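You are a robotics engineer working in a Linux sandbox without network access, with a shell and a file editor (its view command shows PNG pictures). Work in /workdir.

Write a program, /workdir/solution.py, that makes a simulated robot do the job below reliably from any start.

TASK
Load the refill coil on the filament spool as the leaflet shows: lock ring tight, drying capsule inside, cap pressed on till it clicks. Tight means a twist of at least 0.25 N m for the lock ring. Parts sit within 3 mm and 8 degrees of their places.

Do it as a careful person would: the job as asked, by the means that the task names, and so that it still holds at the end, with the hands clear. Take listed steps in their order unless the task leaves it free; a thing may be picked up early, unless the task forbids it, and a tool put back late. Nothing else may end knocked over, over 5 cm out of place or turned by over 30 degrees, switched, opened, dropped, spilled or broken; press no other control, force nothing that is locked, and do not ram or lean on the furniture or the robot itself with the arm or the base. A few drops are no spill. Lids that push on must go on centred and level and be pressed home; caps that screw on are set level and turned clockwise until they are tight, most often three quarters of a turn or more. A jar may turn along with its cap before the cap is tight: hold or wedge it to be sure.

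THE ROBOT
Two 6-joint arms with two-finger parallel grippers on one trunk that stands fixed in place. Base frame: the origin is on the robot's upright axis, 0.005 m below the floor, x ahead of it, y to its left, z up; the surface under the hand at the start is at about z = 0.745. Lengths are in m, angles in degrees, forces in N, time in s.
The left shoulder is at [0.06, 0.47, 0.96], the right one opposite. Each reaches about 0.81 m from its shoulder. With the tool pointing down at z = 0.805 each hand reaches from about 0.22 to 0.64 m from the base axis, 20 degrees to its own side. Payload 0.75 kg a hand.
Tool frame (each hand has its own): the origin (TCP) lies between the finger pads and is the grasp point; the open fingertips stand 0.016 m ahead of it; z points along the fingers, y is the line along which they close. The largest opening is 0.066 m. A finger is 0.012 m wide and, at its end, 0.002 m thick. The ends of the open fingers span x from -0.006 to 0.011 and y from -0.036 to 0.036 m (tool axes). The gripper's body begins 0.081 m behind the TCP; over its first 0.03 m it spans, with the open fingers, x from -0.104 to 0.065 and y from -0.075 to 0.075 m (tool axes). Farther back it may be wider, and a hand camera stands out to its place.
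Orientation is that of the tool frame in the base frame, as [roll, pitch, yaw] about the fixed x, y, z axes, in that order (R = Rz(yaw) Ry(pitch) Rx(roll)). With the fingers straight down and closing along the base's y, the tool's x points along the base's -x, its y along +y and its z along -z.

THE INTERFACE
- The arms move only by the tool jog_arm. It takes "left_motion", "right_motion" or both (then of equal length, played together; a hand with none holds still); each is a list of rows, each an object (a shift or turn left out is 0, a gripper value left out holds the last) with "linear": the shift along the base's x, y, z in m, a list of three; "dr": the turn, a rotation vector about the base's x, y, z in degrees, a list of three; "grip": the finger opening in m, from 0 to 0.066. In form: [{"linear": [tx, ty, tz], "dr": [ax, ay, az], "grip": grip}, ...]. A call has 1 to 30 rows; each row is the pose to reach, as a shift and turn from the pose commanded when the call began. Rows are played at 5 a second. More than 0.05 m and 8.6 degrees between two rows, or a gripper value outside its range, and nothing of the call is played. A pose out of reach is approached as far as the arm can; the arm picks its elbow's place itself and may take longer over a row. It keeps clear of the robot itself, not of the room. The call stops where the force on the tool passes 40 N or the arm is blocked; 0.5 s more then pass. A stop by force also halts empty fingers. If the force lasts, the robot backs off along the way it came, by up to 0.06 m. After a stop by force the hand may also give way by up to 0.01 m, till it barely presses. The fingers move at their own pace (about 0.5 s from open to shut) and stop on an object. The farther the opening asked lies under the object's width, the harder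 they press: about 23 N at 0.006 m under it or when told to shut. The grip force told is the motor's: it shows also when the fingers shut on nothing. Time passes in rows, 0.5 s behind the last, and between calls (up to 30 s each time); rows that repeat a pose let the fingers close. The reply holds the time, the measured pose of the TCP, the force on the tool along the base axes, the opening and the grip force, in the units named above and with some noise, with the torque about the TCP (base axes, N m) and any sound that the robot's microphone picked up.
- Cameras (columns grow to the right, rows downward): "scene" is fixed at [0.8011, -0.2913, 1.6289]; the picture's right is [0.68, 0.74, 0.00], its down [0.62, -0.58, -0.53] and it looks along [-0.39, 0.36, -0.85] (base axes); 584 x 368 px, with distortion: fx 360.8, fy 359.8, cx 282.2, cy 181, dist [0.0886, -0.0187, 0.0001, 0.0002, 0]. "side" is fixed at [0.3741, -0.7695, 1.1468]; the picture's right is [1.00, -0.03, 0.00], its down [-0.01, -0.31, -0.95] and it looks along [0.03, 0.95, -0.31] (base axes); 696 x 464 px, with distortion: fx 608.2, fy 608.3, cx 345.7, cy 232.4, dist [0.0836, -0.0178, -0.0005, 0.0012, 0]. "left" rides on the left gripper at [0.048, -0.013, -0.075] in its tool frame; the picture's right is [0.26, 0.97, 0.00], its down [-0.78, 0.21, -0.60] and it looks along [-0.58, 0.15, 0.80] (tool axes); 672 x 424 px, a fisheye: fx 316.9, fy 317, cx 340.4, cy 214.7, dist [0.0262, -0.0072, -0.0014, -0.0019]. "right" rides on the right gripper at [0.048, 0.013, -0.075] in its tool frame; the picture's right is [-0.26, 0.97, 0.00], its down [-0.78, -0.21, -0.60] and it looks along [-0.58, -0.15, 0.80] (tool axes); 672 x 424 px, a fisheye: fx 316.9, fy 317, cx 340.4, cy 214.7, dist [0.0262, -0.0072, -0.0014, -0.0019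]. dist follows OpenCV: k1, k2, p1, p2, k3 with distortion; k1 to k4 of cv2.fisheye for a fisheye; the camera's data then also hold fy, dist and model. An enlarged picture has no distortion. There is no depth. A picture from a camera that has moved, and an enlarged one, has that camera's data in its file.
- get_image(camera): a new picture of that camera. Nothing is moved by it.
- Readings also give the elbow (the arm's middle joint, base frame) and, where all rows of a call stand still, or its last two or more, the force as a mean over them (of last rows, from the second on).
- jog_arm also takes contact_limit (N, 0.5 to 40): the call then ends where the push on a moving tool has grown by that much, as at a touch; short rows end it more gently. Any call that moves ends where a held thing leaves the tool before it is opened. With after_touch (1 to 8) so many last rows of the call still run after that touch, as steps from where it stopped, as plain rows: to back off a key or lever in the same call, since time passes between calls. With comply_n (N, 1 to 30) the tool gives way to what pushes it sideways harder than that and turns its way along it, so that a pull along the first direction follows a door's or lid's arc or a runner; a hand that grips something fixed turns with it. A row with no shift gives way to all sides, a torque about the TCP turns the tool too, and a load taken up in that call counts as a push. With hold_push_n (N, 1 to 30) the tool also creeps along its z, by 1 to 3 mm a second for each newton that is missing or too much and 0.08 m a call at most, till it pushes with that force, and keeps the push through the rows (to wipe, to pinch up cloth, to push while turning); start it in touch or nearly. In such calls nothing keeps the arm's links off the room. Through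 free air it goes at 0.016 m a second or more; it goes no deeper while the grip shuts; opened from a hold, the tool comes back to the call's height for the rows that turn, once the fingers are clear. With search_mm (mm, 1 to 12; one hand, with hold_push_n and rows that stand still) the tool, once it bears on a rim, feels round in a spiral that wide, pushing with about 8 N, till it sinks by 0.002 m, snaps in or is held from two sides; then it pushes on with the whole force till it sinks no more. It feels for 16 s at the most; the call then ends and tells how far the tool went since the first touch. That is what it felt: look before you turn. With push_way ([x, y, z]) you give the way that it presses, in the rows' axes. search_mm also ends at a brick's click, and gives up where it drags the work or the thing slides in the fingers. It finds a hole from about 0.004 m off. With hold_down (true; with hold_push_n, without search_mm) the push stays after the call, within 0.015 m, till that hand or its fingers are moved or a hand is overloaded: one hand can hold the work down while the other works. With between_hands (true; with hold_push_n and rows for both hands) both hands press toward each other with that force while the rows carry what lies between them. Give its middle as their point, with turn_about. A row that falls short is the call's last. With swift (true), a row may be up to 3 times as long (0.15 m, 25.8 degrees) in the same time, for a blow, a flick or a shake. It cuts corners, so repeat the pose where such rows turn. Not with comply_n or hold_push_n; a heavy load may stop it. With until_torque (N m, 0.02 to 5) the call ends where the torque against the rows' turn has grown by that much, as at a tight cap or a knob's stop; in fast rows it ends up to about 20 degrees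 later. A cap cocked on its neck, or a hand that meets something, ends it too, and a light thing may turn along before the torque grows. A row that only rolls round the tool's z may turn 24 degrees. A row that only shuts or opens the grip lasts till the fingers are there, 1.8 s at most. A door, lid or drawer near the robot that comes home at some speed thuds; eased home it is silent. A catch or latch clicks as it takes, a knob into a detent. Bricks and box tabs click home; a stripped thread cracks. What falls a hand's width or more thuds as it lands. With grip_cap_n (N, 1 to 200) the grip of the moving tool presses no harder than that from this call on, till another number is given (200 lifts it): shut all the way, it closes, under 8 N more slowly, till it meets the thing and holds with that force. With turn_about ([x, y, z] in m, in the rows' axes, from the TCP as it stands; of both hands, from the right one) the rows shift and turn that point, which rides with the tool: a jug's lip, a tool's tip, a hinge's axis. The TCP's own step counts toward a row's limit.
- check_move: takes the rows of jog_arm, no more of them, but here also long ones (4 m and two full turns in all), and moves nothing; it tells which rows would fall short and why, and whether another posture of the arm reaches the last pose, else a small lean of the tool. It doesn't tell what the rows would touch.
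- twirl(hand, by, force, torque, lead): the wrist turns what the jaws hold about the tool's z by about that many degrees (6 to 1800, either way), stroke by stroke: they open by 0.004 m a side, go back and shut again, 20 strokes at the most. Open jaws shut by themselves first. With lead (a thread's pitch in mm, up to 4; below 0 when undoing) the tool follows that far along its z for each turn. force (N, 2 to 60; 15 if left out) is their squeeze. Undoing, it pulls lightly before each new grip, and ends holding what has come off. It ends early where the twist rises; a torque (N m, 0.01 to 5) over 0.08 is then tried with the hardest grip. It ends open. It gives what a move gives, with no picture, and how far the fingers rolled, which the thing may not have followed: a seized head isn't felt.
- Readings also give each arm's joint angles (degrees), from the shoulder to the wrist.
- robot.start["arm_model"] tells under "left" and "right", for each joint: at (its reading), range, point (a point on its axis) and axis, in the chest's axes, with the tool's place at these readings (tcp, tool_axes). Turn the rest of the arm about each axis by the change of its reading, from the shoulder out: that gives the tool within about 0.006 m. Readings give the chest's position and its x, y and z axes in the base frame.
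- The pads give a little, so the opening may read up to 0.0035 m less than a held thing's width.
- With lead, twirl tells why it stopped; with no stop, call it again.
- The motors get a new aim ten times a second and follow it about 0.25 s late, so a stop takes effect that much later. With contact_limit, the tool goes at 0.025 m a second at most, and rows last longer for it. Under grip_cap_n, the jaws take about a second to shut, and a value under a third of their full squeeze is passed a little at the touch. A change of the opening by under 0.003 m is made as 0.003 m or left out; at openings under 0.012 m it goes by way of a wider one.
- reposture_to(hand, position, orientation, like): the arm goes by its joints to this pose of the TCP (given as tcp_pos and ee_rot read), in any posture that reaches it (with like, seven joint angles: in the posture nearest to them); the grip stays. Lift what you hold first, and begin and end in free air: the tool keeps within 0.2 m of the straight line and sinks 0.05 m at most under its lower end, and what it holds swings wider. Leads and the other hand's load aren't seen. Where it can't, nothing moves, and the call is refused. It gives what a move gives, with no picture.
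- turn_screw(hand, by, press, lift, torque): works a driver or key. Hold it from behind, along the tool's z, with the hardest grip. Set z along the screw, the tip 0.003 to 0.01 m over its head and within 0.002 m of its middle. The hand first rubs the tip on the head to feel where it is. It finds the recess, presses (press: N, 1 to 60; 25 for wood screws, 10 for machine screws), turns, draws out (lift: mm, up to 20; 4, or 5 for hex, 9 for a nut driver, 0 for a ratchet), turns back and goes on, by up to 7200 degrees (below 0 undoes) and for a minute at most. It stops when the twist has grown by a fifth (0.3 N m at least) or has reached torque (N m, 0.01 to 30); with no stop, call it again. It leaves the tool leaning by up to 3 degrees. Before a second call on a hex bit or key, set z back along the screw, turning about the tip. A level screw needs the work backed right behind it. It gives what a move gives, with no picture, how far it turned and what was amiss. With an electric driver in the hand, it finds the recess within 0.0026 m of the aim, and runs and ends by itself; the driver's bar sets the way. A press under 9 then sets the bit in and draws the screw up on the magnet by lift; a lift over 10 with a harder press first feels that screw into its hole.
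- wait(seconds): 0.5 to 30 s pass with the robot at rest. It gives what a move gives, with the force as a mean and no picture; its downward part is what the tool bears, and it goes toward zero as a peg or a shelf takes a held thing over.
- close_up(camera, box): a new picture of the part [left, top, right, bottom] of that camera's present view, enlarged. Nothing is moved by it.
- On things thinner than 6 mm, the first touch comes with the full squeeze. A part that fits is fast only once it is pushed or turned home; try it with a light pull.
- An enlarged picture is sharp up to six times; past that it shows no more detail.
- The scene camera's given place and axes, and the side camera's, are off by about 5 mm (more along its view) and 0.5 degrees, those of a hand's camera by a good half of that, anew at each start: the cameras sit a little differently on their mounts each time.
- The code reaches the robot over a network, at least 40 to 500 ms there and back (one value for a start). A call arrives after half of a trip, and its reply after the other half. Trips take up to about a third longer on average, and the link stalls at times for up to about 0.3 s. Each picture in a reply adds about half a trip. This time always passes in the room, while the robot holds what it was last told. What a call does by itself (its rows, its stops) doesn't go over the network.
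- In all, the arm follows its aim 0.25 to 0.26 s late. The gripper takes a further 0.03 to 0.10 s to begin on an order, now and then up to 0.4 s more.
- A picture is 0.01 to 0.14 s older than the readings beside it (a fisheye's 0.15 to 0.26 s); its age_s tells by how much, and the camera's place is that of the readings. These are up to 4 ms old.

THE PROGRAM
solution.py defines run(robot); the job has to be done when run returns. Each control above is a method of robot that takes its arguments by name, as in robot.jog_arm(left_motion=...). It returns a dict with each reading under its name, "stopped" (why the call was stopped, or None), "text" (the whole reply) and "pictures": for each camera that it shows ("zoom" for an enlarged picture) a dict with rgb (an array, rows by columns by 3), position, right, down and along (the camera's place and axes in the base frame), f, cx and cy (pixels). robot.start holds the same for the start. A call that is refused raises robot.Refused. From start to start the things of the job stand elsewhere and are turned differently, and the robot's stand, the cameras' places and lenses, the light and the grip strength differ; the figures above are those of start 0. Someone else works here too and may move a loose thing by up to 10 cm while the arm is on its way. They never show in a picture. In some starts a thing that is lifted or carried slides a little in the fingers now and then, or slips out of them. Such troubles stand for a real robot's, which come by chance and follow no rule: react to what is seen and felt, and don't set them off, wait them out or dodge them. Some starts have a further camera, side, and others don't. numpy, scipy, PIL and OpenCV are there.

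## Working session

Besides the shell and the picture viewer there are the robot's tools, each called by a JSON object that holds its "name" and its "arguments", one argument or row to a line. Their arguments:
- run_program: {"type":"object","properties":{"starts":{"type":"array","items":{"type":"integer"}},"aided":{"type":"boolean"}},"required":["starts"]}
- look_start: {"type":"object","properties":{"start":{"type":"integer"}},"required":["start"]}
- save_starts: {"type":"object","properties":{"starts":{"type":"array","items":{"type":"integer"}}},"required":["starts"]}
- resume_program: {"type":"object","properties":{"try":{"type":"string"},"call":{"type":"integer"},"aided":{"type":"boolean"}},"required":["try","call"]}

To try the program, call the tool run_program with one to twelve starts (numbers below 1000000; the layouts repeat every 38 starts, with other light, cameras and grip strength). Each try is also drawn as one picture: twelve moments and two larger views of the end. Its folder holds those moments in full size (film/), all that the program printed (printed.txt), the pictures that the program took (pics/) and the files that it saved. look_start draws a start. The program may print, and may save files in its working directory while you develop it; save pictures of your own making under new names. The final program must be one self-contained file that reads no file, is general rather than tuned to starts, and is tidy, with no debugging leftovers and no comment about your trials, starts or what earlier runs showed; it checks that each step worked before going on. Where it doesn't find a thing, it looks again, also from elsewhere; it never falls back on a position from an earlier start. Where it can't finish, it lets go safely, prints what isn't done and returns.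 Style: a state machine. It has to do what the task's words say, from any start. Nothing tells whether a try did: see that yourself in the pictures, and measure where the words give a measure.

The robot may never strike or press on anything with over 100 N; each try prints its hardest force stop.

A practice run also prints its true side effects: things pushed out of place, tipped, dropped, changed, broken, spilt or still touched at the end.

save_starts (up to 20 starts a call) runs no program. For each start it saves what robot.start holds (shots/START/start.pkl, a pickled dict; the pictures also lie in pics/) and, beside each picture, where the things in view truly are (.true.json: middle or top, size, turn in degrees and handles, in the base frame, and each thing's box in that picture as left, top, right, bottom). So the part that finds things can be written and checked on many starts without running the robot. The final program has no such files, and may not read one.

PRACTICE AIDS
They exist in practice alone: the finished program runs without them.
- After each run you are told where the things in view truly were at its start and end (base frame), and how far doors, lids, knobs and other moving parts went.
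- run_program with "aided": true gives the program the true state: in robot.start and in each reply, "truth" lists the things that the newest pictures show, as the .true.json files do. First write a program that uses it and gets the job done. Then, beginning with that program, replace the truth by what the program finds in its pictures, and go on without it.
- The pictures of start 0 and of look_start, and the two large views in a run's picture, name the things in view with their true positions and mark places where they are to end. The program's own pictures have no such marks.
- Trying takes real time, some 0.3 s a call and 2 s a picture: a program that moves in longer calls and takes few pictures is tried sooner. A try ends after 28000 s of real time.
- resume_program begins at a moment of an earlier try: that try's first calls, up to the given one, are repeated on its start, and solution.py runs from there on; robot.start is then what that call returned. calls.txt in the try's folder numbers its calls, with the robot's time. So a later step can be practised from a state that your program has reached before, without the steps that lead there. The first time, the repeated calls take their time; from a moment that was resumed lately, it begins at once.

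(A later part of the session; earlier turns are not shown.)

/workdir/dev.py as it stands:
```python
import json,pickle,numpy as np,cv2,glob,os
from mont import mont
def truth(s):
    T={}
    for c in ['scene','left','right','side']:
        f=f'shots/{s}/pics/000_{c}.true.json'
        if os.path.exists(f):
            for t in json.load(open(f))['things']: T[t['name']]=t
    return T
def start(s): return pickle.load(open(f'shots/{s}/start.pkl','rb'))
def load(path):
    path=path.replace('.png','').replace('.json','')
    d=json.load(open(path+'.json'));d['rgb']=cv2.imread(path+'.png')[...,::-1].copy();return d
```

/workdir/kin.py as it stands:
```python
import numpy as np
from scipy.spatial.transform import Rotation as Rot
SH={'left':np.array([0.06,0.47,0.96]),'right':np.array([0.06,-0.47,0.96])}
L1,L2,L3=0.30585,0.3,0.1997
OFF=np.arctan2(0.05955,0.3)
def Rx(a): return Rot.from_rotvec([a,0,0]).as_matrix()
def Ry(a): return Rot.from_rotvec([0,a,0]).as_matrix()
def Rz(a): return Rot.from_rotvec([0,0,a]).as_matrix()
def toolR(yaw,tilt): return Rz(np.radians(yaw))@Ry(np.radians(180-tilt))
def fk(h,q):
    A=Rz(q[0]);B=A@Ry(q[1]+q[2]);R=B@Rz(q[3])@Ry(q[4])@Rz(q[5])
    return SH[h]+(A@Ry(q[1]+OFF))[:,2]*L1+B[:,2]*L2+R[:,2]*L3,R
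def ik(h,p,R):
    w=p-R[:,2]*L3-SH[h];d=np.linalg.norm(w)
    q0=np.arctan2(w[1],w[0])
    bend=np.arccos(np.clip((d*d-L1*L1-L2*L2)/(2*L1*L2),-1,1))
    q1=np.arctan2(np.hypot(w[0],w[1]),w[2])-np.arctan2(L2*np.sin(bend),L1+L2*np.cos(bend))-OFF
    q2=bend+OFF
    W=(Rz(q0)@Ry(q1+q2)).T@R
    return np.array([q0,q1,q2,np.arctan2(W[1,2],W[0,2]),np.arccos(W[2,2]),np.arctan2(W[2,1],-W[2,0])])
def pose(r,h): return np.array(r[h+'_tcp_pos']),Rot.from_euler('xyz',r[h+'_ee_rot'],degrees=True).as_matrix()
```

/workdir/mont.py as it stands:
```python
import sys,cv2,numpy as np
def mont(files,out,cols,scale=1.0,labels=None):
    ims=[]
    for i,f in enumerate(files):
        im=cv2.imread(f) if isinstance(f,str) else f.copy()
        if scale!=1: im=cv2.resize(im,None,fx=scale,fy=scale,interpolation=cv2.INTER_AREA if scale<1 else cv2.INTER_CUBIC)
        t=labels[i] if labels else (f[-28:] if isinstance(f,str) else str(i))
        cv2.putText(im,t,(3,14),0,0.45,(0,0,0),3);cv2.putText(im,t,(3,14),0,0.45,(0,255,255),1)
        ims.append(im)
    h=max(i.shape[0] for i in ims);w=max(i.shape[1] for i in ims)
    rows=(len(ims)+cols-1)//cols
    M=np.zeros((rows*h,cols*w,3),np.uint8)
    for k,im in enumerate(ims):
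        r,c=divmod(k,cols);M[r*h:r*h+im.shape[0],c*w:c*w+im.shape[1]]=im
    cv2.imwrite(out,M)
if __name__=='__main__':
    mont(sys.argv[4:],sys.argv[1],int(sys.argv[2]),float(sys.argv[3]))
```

View /workdir/tmp/m3.png

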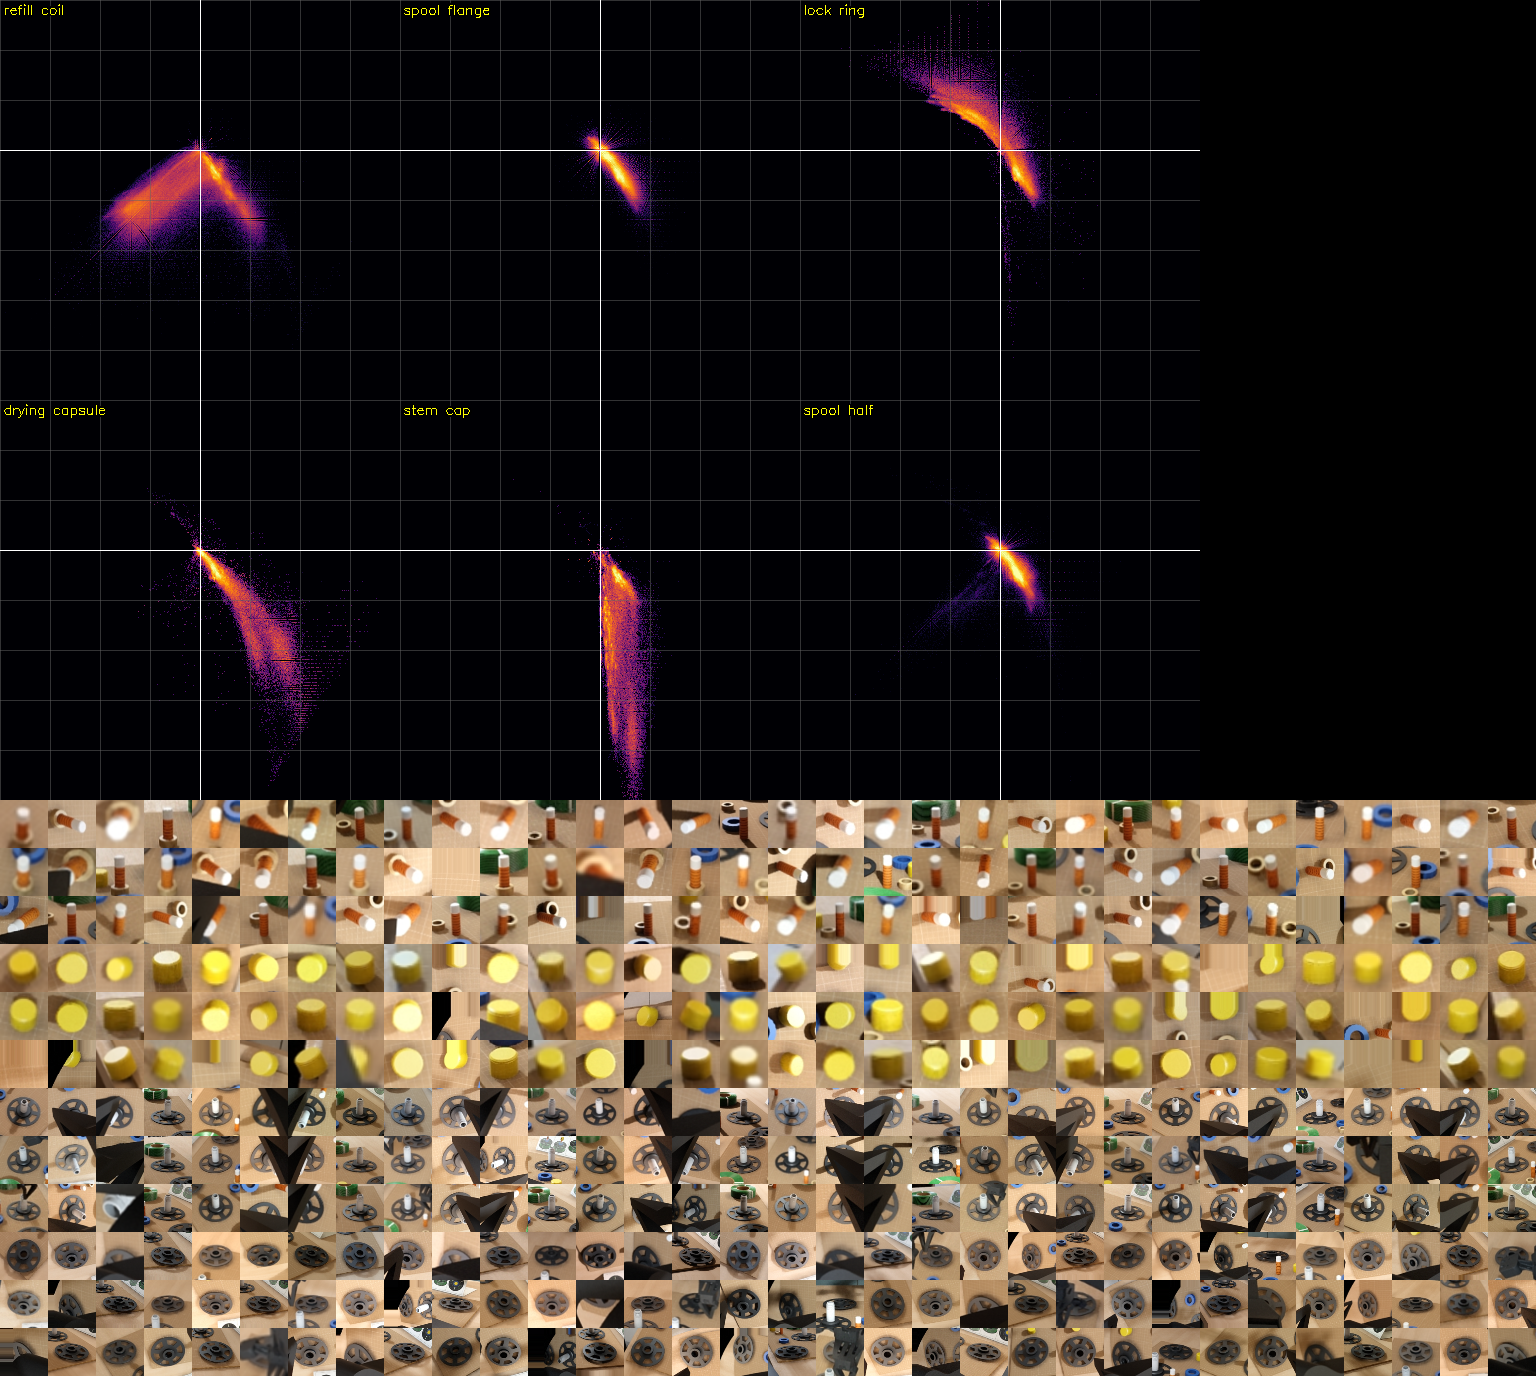

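```bash
cd /workdir && cat > t_fing.py <<'E'
from dev import *
ims=[]
for h,pts in (('right',[(240,180),(432,125)]),('left',[(245,125),(436,178)])):
    for s in (0,3,6,9,12):
        im=start(s)['pictures'][h]['rgb']
        for c in pts:
            g=(255*(im/255.)**0.6).astype(np.uint8)
            ims.append(cv2.resize(g[c[1]-25:c[1]+35,c[0]-30:c[0]+30,::-1],None,fx=4,fy=4,interpolation=cv2.INTER_CUBIC))
mont(ims,'tmp/m1.png',5,1)
a=cv2.imread('runs/004_start5/pics/005_zoom.png')[60:320,130:400];b=cv2.imread('runs/004_start5/pics/038_zoom.png')[60:320,70:450]
c=cv2.resize((255*(np.hstack([a,b])/255.)**0.5).astype(np.uint8),(1200,480),interpolation=cv2.INTER_CUBIC)
cv2.imwrite('tmp/m1.png',np.vstack([cv2.imread('tmp/m1.png'),c]))
print(json.load(open('runs/004_start5/pics/005_zoom.json')))
from kin import *
for h in ('left','right'):
    A=[]
    for s in range(28):
        d=start(s);p=d['pictures'][h];t,R=pose(d,h)
        A.append(np.r_[R.T@(p['position']-t),R.T@p['right'],R.T@p['down'],R.T@p['along']])
    print(np.round(np.mean(A,0),5),np.round(np.std(A,0),4))
E
python3 t_fing.py
```

```text
{'position': [0.2543, -0.662, 1.0685], 'right': [0.9851, -0.1718, 0.0], 'down': [-0.0435, -0.2495, -0.9674], 'along': [0.1662, 0.953, -0.2533], 'f': 1759.5, 'cx': 249.5, 'cy': 466.6, 'age_s': 0.027}
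[ 4.8390e-02 -1.2960e-02 -7.3750e-02  2.5611e-01  9.6664e-01  1.2000e-04
 -7.7551e-01  2.0556e-01 -5.9690e-01 -5.7704e-01  1.5279e-01  8.0229e-01] [0.0002 0.0002 0.0001 0.001  0.0003 0.0008 0.0007 0.001  0.0008 0.0008
 0.0008 0.0006]
[ 4.8540e-02  1.2160e-02 -7.4180e-02 -2.5591e-01  9.6670e-01 -3.0000e-05
 -7.7556e-01 -2.0532e-01 -5.9692e-01 -5.7706e-01 -1.5273e-01  8.0230e-01] [0.0001 0.0001 0.0002 0.001  0.0003 0.0009 0.0006 0.001  0.0007 0.0007
 0.0008 0.0005]
```

View /workdir/tmp/m1.png

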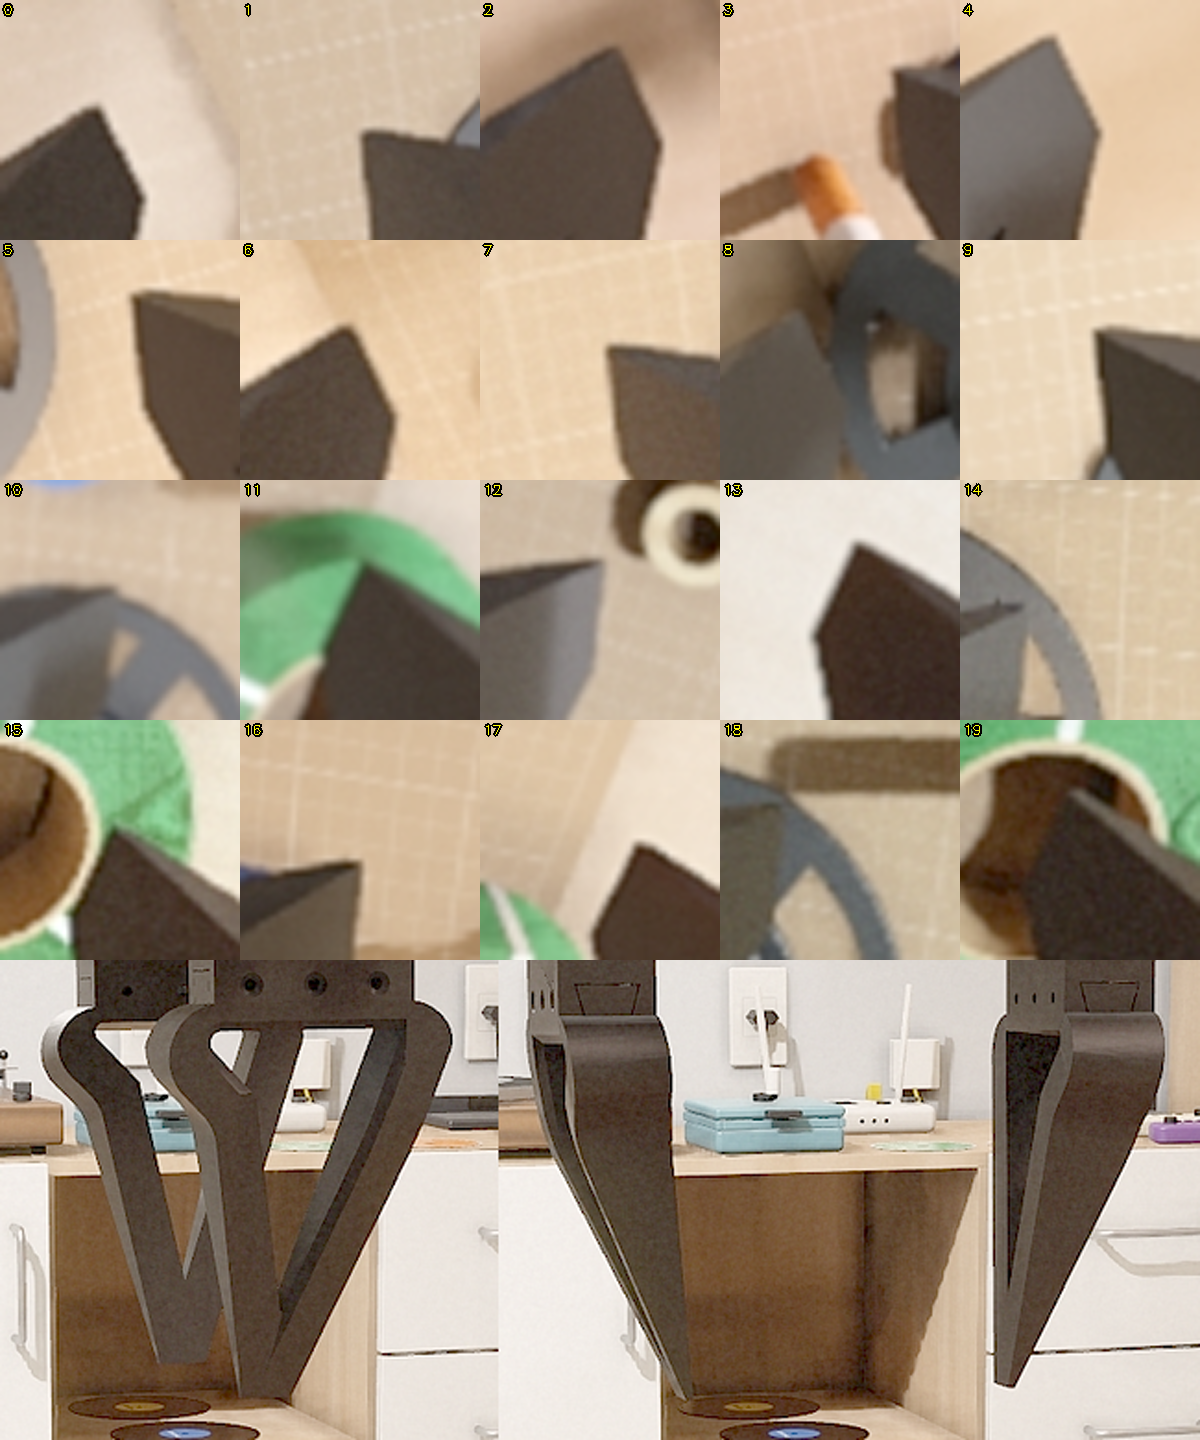

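```bash
cd /workdir && mkdir -p src && cat > src/a_base.py <<'E'
"""Loads a refill coil on the filament spool: coil, flange, lock ring, drying capsule, cap.

All parts are bodies of revolution. They are found by colour and outline, and measured by fitting
their edges in the hand cameras. The arms are steered joint by joint, allowing for their play.
A state machine (class Job) runs the steps and checks each one before the next.
"""
from dataclasses import dataclass, field

import cv2
import numpy as np
from scipy import ndimage
from scipy.spatial.transform import Rotation

MM = 1e-3
DEG = np.pi / 180
X, Y, UP = np.eye(3)


# ---------------------------------------------------------------------------------------------
# Geometry
# ---------------------------------------------------------------------------------------------

def norm(v):
    return np.linalg.norm(v, axis=-1)


def unit(v):
    return v / (norm(v)[..., None] + 1e-12)


def ramp(x, low, high):
    """0 at low, 1 at high, clipped beyond them."""
    return np.clip((x - low) / (high - low), 0, 1)


def turn(vector):
    return Rotation.from_rotvec(vector).as_matrix()


def turn_vector(matrix):
    return Rotation.from_matrix(matrix).as_rotvec()


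def angle_between(a, b):
    return np.arctan2(norm(np.cross(a, b)), a @ b)


def swing(a, b):
    """The shortest turn that takes direction a to direction b."""
    axis = np.cross(a, b)
    if norm(axis) < 1e-9:
        axis = np.cross(a, X if abs(a[0]) < 0.9 else Y)
    return turn(unit(axis) * angle_between(a, b))


class Pose:
    """A place p and axes R. For a part, p is the middle of its foot and z its own axis."""

    def __init__(self, p=(0, 0, 0), R=None):
        self.p = np.array(p, float)
        self.R = np.eye(3) if R is None else np.array(R, float)

    def __matmul__(self, other):
        return Pose(self.R @ other.p + self.p, self.R @ other.R)

    @property
    def axis(self):
        return self.R[:, 2]

    def inverse(self):
        return Pose(-self.R.T @ self.p, self.R.T)

    def apply(self, points):
        return np.asarray(points, float) @ self.R.T + self.p

    def local(self, points):
        return (np.asarray(points, float) - self.p) @ self.R

    def at(self, height):
        return self.p + height * self.axis

    def shifted(self, shift):
        return Pose(self.p + shift, self.R)

    def turned(self, R, about):
        return Pose(R @ (self.p - about) + about, R @ self.R)
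E
cat > src/b_vision.py <<'E'


# ---------------------------------------------------------------------------------------------
# Pictures
# ---------------------------------------------------------------------------------------------

NOTHING, DARK, PALE, GREEN, BLUE, ORANGE, YELLOW, CARD = range(8)


def sample(image, uv):
    """Bilinear look-up at pixel places uv, an array of shape (rows, columns, 2)."""
    return cv2.remap(image, uv.astype(np.float32), None, cv2.INTER_LINEAR,
                     borderMode=cv2.BORDER_REPLICATE)


def chroma(rgb):
    """Red over green, blue over green and brightness, all as logarithms."""
    logs = np.log(rgb + np.float32(8))
    return logs[..., 0] - logs[..., 1], logs[..., 2] - logs[..., 1], logs.mean(-1)


def leaning(rgb, colour):
    """A measure that is higher on a thing of this colour than on what lies round it."""
    red, blue, light = chroma(rgb)
    if colour == DARK:
        return -2 * np.hypot(red, blue) - 0.6 * light
    if colour == PALE:
        return -2 * np.hypot(red, blue) + 0.6 * light
    weights = {GREEN: (-1.3, -0.7), BLUE: (-0.5, 1), ORANGE: (1, -0.3), YELLOW: (-1.2, -1),
               CARD: (1.3, 0.5)}[colour]
    return weights[0] * red + weights[1] * blue


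class View:
    """A picture with the pose of its camera (x right, y down, z along the view)."""

    def __init__(self, picture):
        self.rgb = cv2.GaussianBlur(np.asarray(picture["rgb"], np.float32), (0, 0), 0.7)
        self.size = np.array(self.rgb.shape[1::-1])
        axes = np.column_stack([picture[k] for k in ("right", "down", "along")])
        self.pose = Pose(picture["position"], Rotation.from_matrix(axes).as_matrix())
        self.focal = np.array([picture["f"], picture.get("fy", picture["f"])], float)
        self.middle = np.array([picture["cx"], picture["cy"]], float) - 0.5
        self.model = picture.get("model")
        self.dist = picture.get("dist")
        self.clear = np.ones(self.rgb.shape[:2], np.uint8)

    def project(self, points):
        seen = self.pose.local(points)
        if self.model == "fisheye":
            off = norm(seen[..., :2]) + 1e-12
            angle = np.minimum(np.arctan2(off, seen[..., 2]), 1.5)
            bent = angle * np.polyval(np.r_[self.dist[::-1], 1], angle ** 2)
            flat = seen[..., :2] * (bent / off)[..., None]
        else:
            flat = seen[..., :2] / np.maximum(seen[..., 2:], 1e-3)
            if self.model == "radial":
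                k1, k2, p1, p2 = self.dist[:4]
                r2 = np.minimum((flat ** 2).sum(-1, keepdims=True), 2)
                skew = np.array([p2, p1])
                flat = flat * (1 + k1 * r2 + k2 * r2 ** 2 + 2 * flat @ skew[:, None]) + r2 * skew
        return flat * self.focal + self.middle

    def shows(self, uv, margin=3):
        """Which pixel places lie in the picture and are not covered by the robot's fingers."""
        inside = np.all((uv >= margin) & (uv <= self.size - 1 - margin), axis=-1)
        at = np.clip(uv, 0, self.size - 1).astype(int)
        return inside & (self.clear[at[..., 1], at[..., 0]] > 0)

    def cover(self, corners):
        """Marks the picture of a convex body as covered."""
        ways = np.linspace(0, 1, 9)[:, None, None, None]
        points = (corners[:, None] * ways + corners[None] * (1 - ways)).reshape(-1, 3)
        points = points[self.pose.local(points)[:, 2] > 5 * MM]
        if len(points) > 2:
            outline = cv2.convexHull(np.clip(self.project(points), -2e4, 2e4).astype(np.int32))
            cv2.fillConvexPoly(self.clear, outline, 0)


# ---------------------------------------------------------------------------------------------
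# Shapes and their edges
# ---------------------------------------------------------------------------------------------

@dataclass
class Edges:
    """Points on the visible edges of a shape, with the colours to either side."""
    points: np.ndarray
    along: np.ndarray
    inward: np.ndarray
    inner: np.ndarray
    outer: np.ndarray


class Turned:
    """A body of revolution.

    Each outline runs anticlockwise through corners (radius, height, colour of the next side),
    in millimetres.
    """
    CELL = 0.2 * MM
    MARCH = np.cumsum(np.linspace(0.7, 3.5, 70)) * MM

    def __init__(self, *outlines):
        self.outlines = [np.array(o, float) for o in outlines]
        self.radius, self.height = np.vstack(self.outlines)[:, :2].max(0) * MM
        self.bottom = np.vstack(self.outlines)[:, 1].min() * MM
        self.pivot = UP * (self.bottom + self.height) / 2
        cells = (np.array([self.height, self.radius]) / self.CELL).astype(int) + 4
        self.section = np.zeros(cells, np.uint8)
        for outline in self.outlines:
            corners = np.round(outline[:, :2] * MM / self.CELL + (0, 1)).astype(np.int32)
            cv2.fillPoly(self.section, [corners], int(outline[0, 2]))
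        solid = np.pad(self.section > 0, ((0, 0), (1, 0)), mode="edge")
        self.section[~ndimage.binary_erosion(solid, np.ones((3, 3)))[:, 1:]] = NOTHING

    def with_part(self, part, height):
        """This body with another one set on its axis at that height."""
        return Turned(*self.outlines, *[o + (0, height / MM, 0) for o in part.outlines])

    def colour_at(self, points):
        row = np.round(points[..., 2] / self.CELL).astype(int) + 1
        column = np.round(norm(points[..., :2]) / self.CELL).astype(int)
        rows, columns = self.section.shape
        return self.section[np.clip(row, 0, rows - 1), np.minimum(column, columns - 1)]

    def first_hit(self, points, ways):
        """The colour that each ray meets first."""
        met = self.colour_at(points[:, None] + ways[:, None] * self.MARCH[:, None])
        return met[np.arange(len(met)), (met > 0).argmax(1)]

    def rim_edges(self, outline, eye, step):
        """Edges along the corners of one outline."""
        for i, (radius, height, colour) in enumerate(outline * (MM, MM, 1)):
            if radius == 0:
                continue
            before = unit(outline[i, :2] - outline[i - 1, :2])
            after = unit(outline[(i + 1) % len(outline), :2] - outline[i, :2])
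            angles = np.linspace(0, 2 * np.pi, int(np.clip(6.3 * radius / step, 16, 140)), False)
            out = np.column_stack([np.cos(angles), np.sin(angles), 0 * angles])
            points = radius * out + height * UP
            sight = unit(eye - points)
            facing = [((side[1] * out - side[0] * UP) * sight).sum(1) for side in (before, after)]
            second = facing[1] > facing[0]
            inward = np.where(second[:, None], after[0] * out + after[1] * UP,
                              -before[0] * out - before[1] * UP)
            keep = np.maximum(*facing) > 0
            inner = np.where(second, colour, outline[i - 1, 2])
            yield [a[keep] for a in (points, np.cross(UP, out), inward, inner)]

    def wall_edges(self, outline, eye, step):
        """Edges where the line of sight grazes the outer walls of one outline."""
        for (radius, low, colour), (next_radius, high, _) in zip(
                outline * (MM, MM, 1), np.roll(outline, -1, 0) * MM):
            if radius != next_radius or high - low < 5 * MM or radius >= norm(eye[:2]):
                continue
            heights = np.linspace(low + MM, high - MM, int(np.clip((high - low) / step, 3, 40)))
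            for side in (-1, 1):
                angle = np.arctan2(eye[1], eye[0]) + side * np.arccos(radius / norm(eye[:2]))
                out = np.tile([np.cos(angle), np.sin(angle), 0], (len(heights), 1))
                yield [radius * out + heights[:, None] * UP, 0 * out + UP, -out,
                       np.full(len(heights), colour)]

    def edges(self, eye, step):
        pieces = [piece for outline in self.outlines for kind in (self.rim_edges, self.wall_edges)
                  for piece in kind(outline, eye, step)]
        points, along, inward, inner = [np.concatenate(a) for a in zip(*pieces)]
        keep = self.first_hit(points, unit(eye - points)) == NOTHING
        points, along, inward, inner = [a[keep] for a in (points, along, inward, inner)]
        away = unit(points - eye)
        aside = unit(np.cross(away, along))
        aside *= -np.sign((aside * inward).sum(1))[:, None]
        outer = self.first_hit(points + 0.6 * MM * aside - MM * away, away)
        return Edges(points, along, -aside, inner.astype(int), outer)


def outline(colour, *corners):
    return [(radius, height, colour) for radius, height in corners]


def tube(colour, inner, outer, low, high):
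    return outline(colour, (inner, low), (outer, low), (outer, high), (inner, high))


SPOOL = Turned(
    tube(DARK, 64, 75, 0, 4),
    outline(DARK, (15, 0), (41, 0), (41, 4), (34.5, 4), (34.5, 11), (31.5, 14), (15, 14)),
    outline(PALE, (9.6, 14), (15, 14), (15, 76.5), (12, 76.5), (12, 82.5), (10.5, 84), (9.6, 84)))
COIL = Turned(tube(GREEN, 37.5, 70, 0, 40), tube(CARD, 35, 37.5, 0, 40))
FLANGE = Turned(
    tube(DARK, 64, 75, 8, 12),
    outline(DARK, (15.7, 0), (32, 0), (34, 2), (34, 8), (41, 8), (41, 12), (25, 12), (25, 24),
            (15.7, 24)))
RING = Turned(tube(BLUE, 15.4, 26.4, 0, 14))
CAPSULE = Turned(outline(ORANGE, (0, 0), (7.5, 0), (9, 1.5), (9, 48), (0, 48)),
                 outline(PALE, (0, 48), (9, 48), (9, 66.5), (7.5, 68), (0, 68)))
CAP = Turned(outline(YELLOW, (12.4, 0), (18, 0), (18, 25), (16, 27), (0, 27), (0, 23), (12.4, 23)))


# ---------------------------------------------------------------------------------------------
# Fitting a shape to the edges in pictures
# ---------------------------------------------------------------------------------------------

@dataclass
class Fit:
    pose: Pose
    support: float      # share of the expected edge points that were found
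    count: int          # edge points found
    error: float        # of the position, in its worst direction
    lean_error: float

    def good(self, support=0.45, count=40):
        return self.support >= support and self.count >= count


class Probes:
    """Short lines across a shape's expected edges in one view, and the edges found on them."""

    def __init__(self, view, shape, pose, reach, blockers):
        pivot = pose.apply(shape.pivot)
        scale = view.focal[0] / norm(pivot - view.pose.p)
        edges = shape.edges(pose.local(view.pose.p), 5 / scale)
        points = pose.apply(edges.points)
        keep = view.shows(view.project(points))
        for body, place in blockers:
            sight = unit(view.pose.p - points) @ place.R
            keep &= body.first_hit(place.local(points), sight) == NOTHING
        self.count = int(keep.sum())
        if not self.count:
            return
        self.points = points = points[keep]
        self.uv = uv = view.project(points)
        along = unit(view.project(points + 1e-4 * edges.along[keep] @ pose.R.T) - uv)
        inward = view.project(points + 1e-4 * edges.inward[keep] @ pose.R.T) - uv
        across = along[:, ::-1] * (1, -1)
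        across *= -np.sign((across * inward).sum(1))[:, None]
        self.across = across
        moves = [0 * points + e for e in np.eye(3)] + [np.cross(e, points - pivot)
                                                       for e in np.eye(3)]
        self.slopes = np.column_stack(
            [((view.project(points + 1e-5 * move) - uv) * across).sum(1) / 1e-5 for move in moves])
        self.reach = int(np.clip(reach * scale, 3, 110))
        self.strength = self.measure(view, along, edges.inner[keep], edges.outer[keep])

    def measure(self, view, along, inner, outer):
        """How well each place on each probe looks like the edge that is sought, from 0 to 1."""
        steps = np.arange(-self.reach - 3, self.reach + 4)
        places = self.uv[:, None] + steps[:, None] * self.across[:, None]
        strips = [sample(view.rgb, places + k * along[:, None]) for k in (-2, -1, 0, 1, 2)]
        rgb = sum(strips) / len(strips)
        light = rgb[:, 3:-3].mean(-1) + 30
        self.change = change = norm(rgb[:, 4:-2] - rgb[:, 2:-4])
        askew = norm(strips[3] - strips[1])[:, 3:-3]
        contrast = change / light
        strength = contrast ** 2 / (contrast ** 2 + 0.07 ** 2) * ramp(askew / (change + 1), 0.9, 0.4)
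        for colour in np.unique(inner[inner != outer]):
            rows = (inner == colour) & (outer != colour)
            measure = leaning(rgb[rows], colour)
            strength[rows] *= 0.15 + 0.85 * ramp(measure[:, :-6] - measure[:, 6:], -0.03, 0.25)
        strength[inner == outer] *= 0.6
        peak = change >= ndimage.maximum_filter1d(change, 3, axis=1)
        peak[:, [0, -1]] = False
        return strength * peak * view.shows(places[:, 3:-3])

    def peaks(self, most=6):
        """The offsets in pixels and the strengths of the best edges on each probe."""
        best = np.argsort(-self.strength, axis=1)[:, :most]
        rows = np.arange(self.count)[:, None]
        at = np.clip(best, 1, 2 * self.reach - 1)
        left, here, right = (self.change[rows, at + k] for k in (-1, 0, 1))
        between = np.clip((right - left) / np.maximum(4 * here - 2 * left - 2 * right, 1e-6), -1, 1)
        return best + between - self.reach, self.strength[rows, best]


def best_guess(slopes, offsets, strengths, slack, spread, rng):
    """The small move that lays the most probes on an edge, out of many drawn at random."""
    odds = strengths.ravel() ** 2 + 1e-9
    rows, columns = np.divmod(rng.choice(odds.size, (500, 5), p=odds / odds.sum()),
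                              strengths.shape[1])
    drawn = slopes[rows] * spread
    noise = np.eye(5) * (0.5 * slack[rows][:, None]) ** 2
    noise[::2, 3:, 3:] *= 1e6
    pulls = np.linalg.solve(drawn @ drawn.transpose(0, 2, 1) + noise,
                            offsets[rows, columns][..., None])
    moves = np.vstack([np.zeros(6), (drawn * pulls).sum(1)])
    some = rng.permutation(len(slopes))[:250]
    miss = (offsets[some] - ((moves * spread) @ slopes[some].T)[..., None]) / slack[some, None]
    scores = (strengths[some] / (1 + miss ** 2) ** 2).max(-1).mean(-1)
    return moves[np.argmax(scores * np.exp(-0.008 * (moves ** 2).sum(1)))] * spread


def fit(shape, views, guess, spread, lean, blockers=()):
    """Fits a shape's pose to the views, from a guess that is good to about spread and lean."""
    rng = np.random.default_rng(0)
    prior = np.r_[np.broadcast_to(spread, 3), [lean] * 3]
    first = 2.5 * np.max(spread) + 2 * lean * shape.radius
    pose = guess
    for share in (1, 0.6, 0.3, 0.12, 0, 0):
        probes = [Probes(view, shape, pose, first * share, blockers) for view in views]
        probes = [p for p in probes if p.count]
        if sum(p.count for p in probes) < 12:
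            return Fit(guess, 0, 0, np.max(spread), lean)
        slopes = np.vstack([p.slopes for p in probes])
        offsets, strengths = [np.vstack(a) for a in zip(*[p.peaks() for p in probes])]
        slack = np.concatenate([np.full(p.count, 1.3 + 0.06 * p.reach) for p in probes])
        pivot = pose.apply(shape.pivot)
        drift = np.r_[pivot - guess.apply(shape.pivot), turn_vector(pose.R @ guess.R.T)]
        move = np.zeros(6)
        if share:
            spreads = prior * np.repeat([share ** 0.5, share ** 0.3], 3)
            move = best_guess(slopes, offsets, strengths, slack, spreads, rng)
        rows = np.arange(len(slopes))
        for _ in range(6):
            miss = (offsets - (slopes @ move)[:, None]) / slack[:, None]
            weights = strengths / (1 + miss ** 2) ** 2
            best = weights.argmax(1)
            weight = weights[rows, best] / slack ** 2
            stiffness = (slopes.T * weight) @ slopes + np.diag(prior ** -2)
            move = np.linalg.solve(
                stiffness, (slopes.T * weight) @ offsets[rows, best] - drift / prior ** 2)
        pose = pose.turned(turn(move[3:]), pivot).shifted(move[:3])
    found = (np.abs(miss[rows, best]) < 1.3) & (strengths[rows, best] > 0.2)
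    doubt = np.linalg.inv(stiffness)
    level = pose.R[:, :2]
    result = Fit(pose, found.mean(), int(found.sum()), np.linalg.eigvalsh(doubt[:3, :3])[-1] ** 0.5,
                 np.linalg.eigvalsh(level.T @ doubt[3:, 3:] @ level)[-1] ** 0.5)
    result.debug = (probes, found, offsets[rows, best], slopes @ move)  # DEV
    return result
E
cat > build.sh <<'E'
#!/bin/bash
# ./build.sh dev|final
cd /workdir
if [ "$1" = final ]; then cat src/[a-y]_*.py | grep -v '# DEV$' > solution.py; else cat src/*.py > solution.py; fi
cat src/*.py > lib.py
E
chmod +x build.sh; cat src/*.py > lib.py
cat >> dev.py <<'E'
np.set_printoptions(precision=2,suppress=True,linewidth=200)
def draw(view,f,im=None,k=0):
    if im is None:
        im=np.clip(view.rgb[...,::-1],0,255).astype(np.uint8).copy()
        e=cv2.morphologyEx(view.clear,cv2.MORPH_GRADIENT,np.ones((2,2),np.uint8));im[e>0]=(255,255,0)
    if not hasattr(f,'debug'): return im
    probes,found,off,pred=f.debug
    if k>=len(probes): return im
    a=sum(p.count for p in probes[:k]);p=probes[k]
    for uv,ac,ok,m in zip(p.uv,p.across,found[a:],pred[a:]):
        cv2.circle(im,tuple(np.round((uv+ac*m)*8).astype(int)),10,(0,255,0) if ok else (255,0,255),-1,cv2.LINE_AA,3)
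    return im
E
cat > t_fit.py <<'E'
from dev import *
from lib import *
import time,sys
SH={'spool flange':FLANGE,'lock ring':RING,'spool half':SPOOL,'refill coil':COIL,'drying capsule':CAPSULE,'stem cap':CAP}
for run in sorted(glob.glob('runs/006_*')):
    log,pics=pickle.load(open(run+'/log.pkl','rb'));ims=[];lab=[]
    for p in pics:
        if p['tag']=='finger': continue
        n,kind=p['tag'].rsplit(' ',1);t=[t for t in p['truth'] if t['name']==n][0];sh=SH[n]
        v=View(p['pic']);g=Pose(np.array(t['centre'])-sh.pivot);t0=time.time()
        f=fit(sh,[v],g,8*MM,(4 if t['tilt']==0 else 12)*DEG)
        tcp=np.array(p['read'][p['cam']+'_tcp_pos']);fix=swing(f.pose.axis,UP)
        d=np.array(t['centre'])-f.pose.turned(fix,tcp).apply(sh.pivot)
        print(run[9:],p['cam'][0],p['tag'].ljust(20),'sup %.2f n %3d err %.2f %.2f'%(f.support,f.count,f.error/MM,f.lean_error/DEG),'app',(f.pose.apply(sh.pivot)-t['centre'])/MM,'rot',turn_vector(fix)[:2]/DEG,'tcp err',d/MM,'%.2fs'%(time.time()-t0))
        if kind=='zoom': ims.append(draw(v,f)[:560]);lab.append(p['tag'])
    mont(ims,'tmp/f_%s.png'%run[14:],4,0.7,lab)
E
python3 t_fit.py | sed 's/  */ /g'
```

```text
start13 r spool flange far sup 0.76 n 185 err 1.00 0.51 app [-6.25 -4.15 -1.22] rot [5.01 2.05] tcp err [11.38 -8.42 0.14] 0.10s
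start13 r spool flange near sup 0.76 n 430 err 0.16 0.12 app [-7.45 5.34 -3.34] rot [4.32 1.24] tcp err [ 8.63 -9.46 2.42] 0.13s
start13 r spool flange zoom sup 0.71 n 501 err 0.10 0.06 app [-7.15 5.48 -3.77] rot [4.27 1.77] tcp err [ 8.85 -9.58 2.82] 0.19s
start13 r lock ring far sup 0.96 n 25 err 5.48 3.67 app [ 0.1 -5.65 -2.17] rot [0.23 1.25] tcp err [3.18 5.04 2.35] 0.02s
start13 r lock ring near sup 0.98 n 189 err 0.37 0.41 app [-7.19 1.38 -2.21] rot [3.58 2.49] tcp err [ 9.55 -4.78 1.51] 0.06s
start13 r lock ring zoom sup 0.85 n 291 err 0.17 0.18 app [-7.53 1.07 -1.61] rot [3.78 2.36] tcp err [ 9.74 -4.62 0.9 ] 0.10s
start13 r spool half far sup 0.81 n 283 err 0.64 0.12 app [-2.99 -3.9 -0.84] rot [4.57 2.57] tcp err [ 7.98 -4.98 0.1 ] 0.11s
start13 r spool half near sup 0.82 n 355 err 0.36 0.10 app [-3.47 -1.16 -1.83] rot [4.46 2.61] tcp err [ 6.91 -4.72 1.44] 0.13s
start13 r spool half zoom sup 0.79 n 601 err 0.10 0.04 app [-2.87 -0.65 -2.39] rot [4.29 2.84] tcp err [ 6.64 -5.04 2. ] 0.19s
start13 l refill coil far sup 0.93 n 213 err 0.53 0.40 app [-3.93 0.49 0.19] rot [ 2.73 -3.18] tcp err [-3.65 -6.99 -1.11] 0.08s
start13 l refill coil near sup 0.82 n 424 err 0.12 0.11 app [0.48 5.96 0.28] rot [ 1.88 -2.24] tcp err [-2.52 -7.67 -0.76] 0.12s
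start13 l refill coil zoom sup 0.75 n 410 err 0.09 0.06 app [0.09 6.17 0.73] rot [ 1.86 -2.37] tcp err [-2.23 -7.84 -1.22] 0.14s
start13 l drying capsule far sup 0.86 n 72 err 1.68 1.60 app [-0.71 1.18 -2.13] rot [ 3. -0.42] tcp err [-0.14 -7.29 2.48] 0.03s
start13 l drying capsule near sup 0.81 n 105 err 0.89 0.82 app [ 1.48 4.06 -0.44] rot [ 2.17 -0.98] tcp err [-2.7 -6.75 0.27] 0.04s
start13 l drying capsule zoom sup 0.76 n 188 err 0.32 0.18 app [-0.67 5.2 0.6 ] rot [ 1.44 -2.76] tcp err [-2.7 -6.96 -0.94] 0.07s
start13 l stem cap far sup 0.93 n 25 err 6.52 3.71 app [-4.77 2.58 -1.62] rot [-1.27 -1.65] tcp err [0.65 0.61 1.06] 0.02s
start13 l stem cap near sup 0.97 n 144 err 0.33 0.39 app [1.34 5.79 2.69] rot [ 0.78 -3.25] tcp err [-3.85 -6.39 -2.95] 0.05s
start13 l stem cap zoom sup 0.96 n 257 err 0.13 0.14 app [1.04 6.19 3.07] rot [ 0.53 -3.68] tcp err [-3.87 -6.6 -3.35] 0.08s
start13 l spool half far sup 0.83 n 337 err 0.53 0.11 app [-4.22 2.89 2.31] rot [ 1.72 -3.65] tcp err [-1.96 -5.8 -2.79] 0.12s
start13 l spool half near sup 0.83 n 368 err 0.37 0.10 app [-2.58 3.26 2.27] rot [ 1.72 -3.61] tcp err [-2.05 -5.47 -2.44] 0.13s
start13 l spool half zoom sup 0.84 n 649 err 0.09 0.04 app [-1.91 2.93 1.74] rot [ 1.76 -3.43] tcp err [-2.52 -5.21 -1.93] 0.19s
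start2 r spool flange far sup 0.73 n 164 err 1.13 0.63 app [-4.24 -5.89 -0.76] rot [1.82 0.57] tcp err [5.77 0.96 0.72] 0.09s
start2 r spool flange near sup 0.70 n 400 err 0.15 0.11 app [-1.26 -5.33 -1.76] rot [ 1.4 -0.25] tcp err [1.01 3.93 1.81] 0.13s
start2 r spool flange zoom sup 0.65 n 480 err 0.09 0.06 app [-1.01 -5.12 -2.42] rot [0.84 0.25] tcp err [1.26 4.27 2.48] 0.18s
start2 r lock ring far sup 0.00 n 0 err 8.00 4.00 app [0. 0. 0.] rot [0. 0.] tcp err [0. 0. 0.] 0.01s
start2 r lock ring near sup 0.97 n 186 err 0.37 0.43 app [ 0.79 -7.39 -1.95] rot [1.49 0.39] tcp err [-0.41 5.92 2.02] 0.06s
start2 r lock ring zoom sup 0.74 n 251 err 0.17 0.18 app [ 1.34 -6.86 -2.57] rot [1.12 0.67] tcp err [-0.68 5.74 2.66] 0.09s
start2 r spool half far sup 0.80 n 229 err 0.93 0.14 app [-1.53 -7.29 -0.45] rot [ 1.38 -0.07] tcp err [1.38 4.32 0.23] 0.11s
start2 r spool half near sup 0.75 n 310 err 0.43 0.10 app [-0.47 -6.31 -1.7 ] rot [1.21 0.03] tcp err [0.5 4.63 1.74] 0.14s
start2 r spool half zoom sup 0.77 n 562 err 0.10 0.04 app [ 0.05 -5.95 -2.16] rot [1.07 0.25] tcp err [0.31 4.45 2.2 ] 0.19s
start2 l refill coil far sup 0.89 n 158 err 0.92 0.53 app [-4.35 4.4 -7.8 ] rot [-6.56 1.42] tcp err [ 8.14 13.06 6.29] 0.07s
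start2 l refill coil near sup 0.88 n 400 err 0.13 0.14 app [-13.35 -11.63 -7.86] rot [-6.17 1.75] tcp err [15.11 17.82 5.59] 0.11s
start2 l refill coil zoom sup 0.73 n 399 err 0.08 0.06 app [-13.66 -11.28 -7.26] rot [-6.24 1.79] tcp err [15.44 17.47 4.99] 0.15s
start2 l drying capsule far sup 0.24 n 17 err 4.33 3.78 app [-1.62 -0.82 -0.49] rot [-0.91 0.13] tcp err [1.92 2.92 0.21] 0.03s
start2 l drying capsule near sup 0.82 n 93 err 0.95 1.32 app [ -8.74 -5.32 -11.5 ] rot [-2.86 6.48] tcp err [17.83 9.33 9.78] 0.04s
start2 l drying capsule zoom sup 0.39 n 100 err 0.67 0.32 app [-12.22 -4.39 8.46] rot [-4.72 4.87] tcp err [ 17.34 9.35 -10.45] 0.08s
start2 l stem cap far sup 1.00 n 19 err 7.67 3.91 app [-0.78 8.55 -5.41] rot [-0.84 -1.09] tcp err [-2.15 -6.28 5.03] 0.02s
start2 l stem cap near sup 0.92 n 112 err 0.52 0.60 app [-15.81 -4.04 -8.9 ] rot [-4.02 3.61] tcp err [19.72 8.4 7.2 ] 0.05s
start2 l stem cap zoom sup 0.93 n 231 err 0.14 0.16 app [-15.58 -4.14 -9.14] rot [-3.85 4.12] tcp err [20.06 8.33 7.34] 0.08s
start2 l spool half far sup 0.85 n 241 err 0.89 0.15 app [-1.29 8.06 -8.93] rot [-6.94 5.36] tcp err [13.41 7.64 7.75] 0.11s
start2 l spool half near sup 0.80 n 313 err 0.44 0.11 app [ -5.64 2.51 -10.21] rot [-6.76 5.4 ] tcp err [13.61 7.47 8.91] 0.12s
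start2 l spool half zoom sup 0.81 n 586 err 0.11 0.05 app [ -4.95 1.96 -11.07] rot [-6.67 5.62] tcp err [13.34 8. 9.76] 0.18s
start23 r spool flange far sup 0.73 n 179 err 0.95 0.52 app [-0.53 -3.19 1.93] rot [5.31 3.62] tcp err [ 10.04 -10.77 -2.35] 0.09s
start23 r spool flange near sup 0.72 n 413 err 0.15 0.12 app [-4.24 5.27 -1.55] rot [4.29 2.89] tcp err [ 7.01 -9.4 0.67] 0.12s
start23 r spool flange zoom sup 0.64 n 459 err 0.11 0.07 app [-4.36 5.24 -1.6 ] rot [4.08 3.24] tcp err [ 7.48 -9.17 0.74] 0.16s
start23 r lock ring far sup 1.00 n 38 err 3.90 2.89 app [ 3.69 -1.28 -0.38] rot [0.69 2.98] tcp err [ 4.41 -0.59 0.89] 0.02s
start23 r lock ring near sup 0.98 n 195 err 0.36 0.42 app [-6.03 3.76 -1.71] rot [2.63 4.21] tcp err [10.03 -6.26 1.04] 0.06s
start23 r lock ring zoom sup 0.82 n 280 err 0.16 0.18 app [-5.8 4.08 -1.9 ] rot [2.52 4.39] tcp err [ 9.99 -6.48 1.24] 0.09s
start23 r spool half far sup 0.82 n 277 err 0.72 0.13 app [ 0.59 -1.21 0.24] rot [3.92 4.37] tcp err [ 8.36 -6.81 -0.8 ] 0.11s
start23 r spool half near sup 0.75 n 340 err 0.35 0.10 app [-0.98 1.66 -1.41] rot [3.64 4.36] tcp err [ 6.79 -6.52 0.86] 0.12s
start23 r spool half zoom sup 0.71 n 561 err 0.09 0.05 app [-0.6 2.08 -1.5 ] rot [3.71 4.4 ] tcp err [ 6.48 -7.03 0.93] 0.18s
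start23 l refill coil far sup 0.86 n 151 err 0.83 0.52 app [-5.87 6.81 -8.57] rot [ 1.12 -4.35] tcp err [-5.69 -9.78 7.15] 0.07s
start23 l refill coil near sup 0.81 n 398 err 0.14 0.13 app [-1.59 8.76 -8.01] rot [ 0.14 -2.76] tcp err [-1.43 -8.91 7.77] 0.10s
start23 l refill coil zoom sup 0.68 n 375 err 0.10 0.07 app [-2.1 9.13 -7.36] rot [-0.13 -3.01] tcp err [-1.16 -9. 7.15] 0.13s
start23 l drying capsule far sup 0.26 n 14 err 6.86 3.63 app [-4.91 1.2 -2.7 ] rot [ 2.25 -1.64] tcp err [ 1.03 -6.51 2.97] 0.03s
start23 l drying capsule near sup 0.78 n 88 err 0.96 1.36 app [ 2.28 10.17 -10.62] rot [ 0.9 -0.18] tcp err [ -2.54 -11.44 10.52] 0.04s
start23 l drying capsule zoom sup 0.75 n 175 err 0.42 0.23 app [ 2.43 10.19 -10.81] rot [ 0.68 -0.11] tcp err [ -2.58 -11.15 10.73] 0.07s
start23 l stem cap far sup 0.67 n 10 err 7.97 11.61 app [-7.67 2.01 -3.6 ] rot [-1.47 0.69] tcp err [9.52 1.94 3. ] 0.02s
start23 l stem cap near sup 0.96 n 138 err 0.39 0.52 app [ 4.95 12.82 -11.16] rot [-4.41 23.5 ] tcp err [19.24 -8.27 8.28] 0.05s
start23 l stem cap zoom sup 0.96 n 259 err 0.13 0.16 app [ 4.89 12.98 -10.95] rot [-4.3 23.42] tcp err [19.14 -8.56 8.1 ] 0.07s
start23 l spool half far sup 0.83 n 189 err 1.10 0.15 app [-4.44 11.4 -8.31] rot [-0.81 -3.48] tcp err [-3.34 -9.59 7.44] 0.10s
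start23 l spool half near sup 0.77 n 278 err 0.48 0.11 app [-2.1 10.68 -8.46] rot [-0.83 -3.38] tcp err [-2.84 -9.47 8.32] 0.11s
start23 l spool half zoom sup 0.71 n 457 err 0.15 0.05 app [-1.59 10.34 -9.07] rot [-0.72 -3.17] tcp err [-3.08 -9.28 8.9 ] 0.18s
start4 r spool flange far sup 0.68 n 139 err 1.40 0.90 app [-2.79 -5.42 -5.29] rot [ 1.86 -0.01] tcp err [2.76 0.22 5. ] 0.08s
start4 r spool flange near sup 0.69 n 400 err 0.15 0.11 app [-0.53 -2.2 -5.81] rot [ 1.35 -1.02] tcp err [-0.5 0.84 5.63] 0.12s
start4 r spool flange zoom sup 0.61 n 446 err 0.09 0.06 app [-0.4 -2.14 -5.63] rot [ 1.29 -1.02] tcp err [-0.63 0.85 5.44] 0.17s
start4 r lock ring far sup 0.00 n 0 err 8.00 4.00 app [0. 0. 0.] rot [0. 0.] tcp err [0. 0. 0.] 0.01s
start4 r lock ring near sup 0.98 n 186 err 0.38 0.42 app [ 0.73 -5.58 -7.29] rot [ 1.97 -0.28] tcp err [-1.01 3.58 7.22] 0.06s
start4 r lock ring zoom sup 0.78 n 266 err 0.17 0.18 app [ 1.11 -5.1 -7.78] rot [ 1.75 -0.17] tcp err [-1.29 3.3 7.71] 0.09s
start4 r spool half far sup 0.80 n 228 err 1.01 0.14 app [ 1.12 -6.65 -6.39] rot [ 2.02 -0.46] tcp err [-2.13 2.16 5.86] 0.10s
start4 r spool half near sup 0.73 n 303 err 0.46 0.10 app [ 1.75 -4.81 -7.11] rot [ 1.92 -0.39] tcp err [-2.3 2.06 7.04] 0.12s
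start4 r spool half zoom sup 0.77 n 571 err 0.11 0.04 app [ 2.19 -4.46 -7.54] rot [ 1.81 -0.2 ] tcp err [-2.47 1.86 7.48] 0.18s
start4 l refill coil far sup 0.89 n 185 err 0.65 0.49 app [-0.94 1.82 -0.42] rot [ 1.3 -1.51] tcp err [-2.96 -5.19 0.04] 0.07s
start4 l refill coil near sup 0.81 n 401 err 0.14 0.13 app [-1.2 3.51 -0.34] rot [ 0.63 -0.3 ] tcp err [ 0.9 -4.16 0.32] 0.11s
start4 l refill coil zoom sup 0.70 n 384 err 0.09 0.07 app [-1.65 3.63 0.16] rot [ 0.37 -0.32] tcp err [ 1.32 -4. -0.17] 0.14s
start4 l drying capsule far sup 0.66 n 40 err 2.58 2.69 app [ 0.53 2.05 -1.68] rot [2.26 0.86] tcp err [ 1.52 -7.39 2.37] 0.03s
start4 l drying capsule near sup 0.82 n 106 err 0.86 0.93 app [ 2.82 1.9 -1.7 ] rot [2.56 2.37] tcp err [ 0.2 -5.16 1.99] 0.04s
start4 l drying capsule zoom sup 0.67 n 160 err 0.39 0.24 app [-0.06 4.05 -0.32] rot [ 0.85 -0.22] tcp err [-0.21 -5.12 0.3 ] 0.07s
start4 l stem cap far sup 0.95 n 20 err 7.71 8.26 app [-1.19 1.14 -3.01] rot [-5.65 -1.77] tcp err [-3.54 14.02 0.31] 0.02s
start4 l stem cap near sup 0.93 n 141 err 0.36 0.47 app [ 1.04 3.26 -0.38] rot [-1.09 19.45] tcp err [17.59 -2.22 -2.28] 0.05s
start4 l stem cap zoom sup 0.93 n 250 err 0.14 0.17 app [ 0.96 3.42 -0.2 ] rot [-0.94 19.2 ] tcp err [17.37 -2.52 -2.39] 0.08s
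start4 l spool half far sup 0.75 n 230 err 0.88 0.14 app [-2.17 3.75 0.95] rot [ 0.6 -0.85] tcp err [ 0.36 -5.01 -1.06] 0.10s
start4 l spool half near sup 0.76 n 334 err 0.39 0.10 app [-1.31 3.92 0.53] rot [ 0.57 -0.78] tcp err [ 0.3 -4.67 -0.59] 0.13s
start4 l spool half zoom sup 0.74 n 562 err 0.10 0.05 app [-0.58 3.48 -0.09] rot [ 0.69 -0.57] tcp err [-0.17 -4.39 0.04] 0.18s
```

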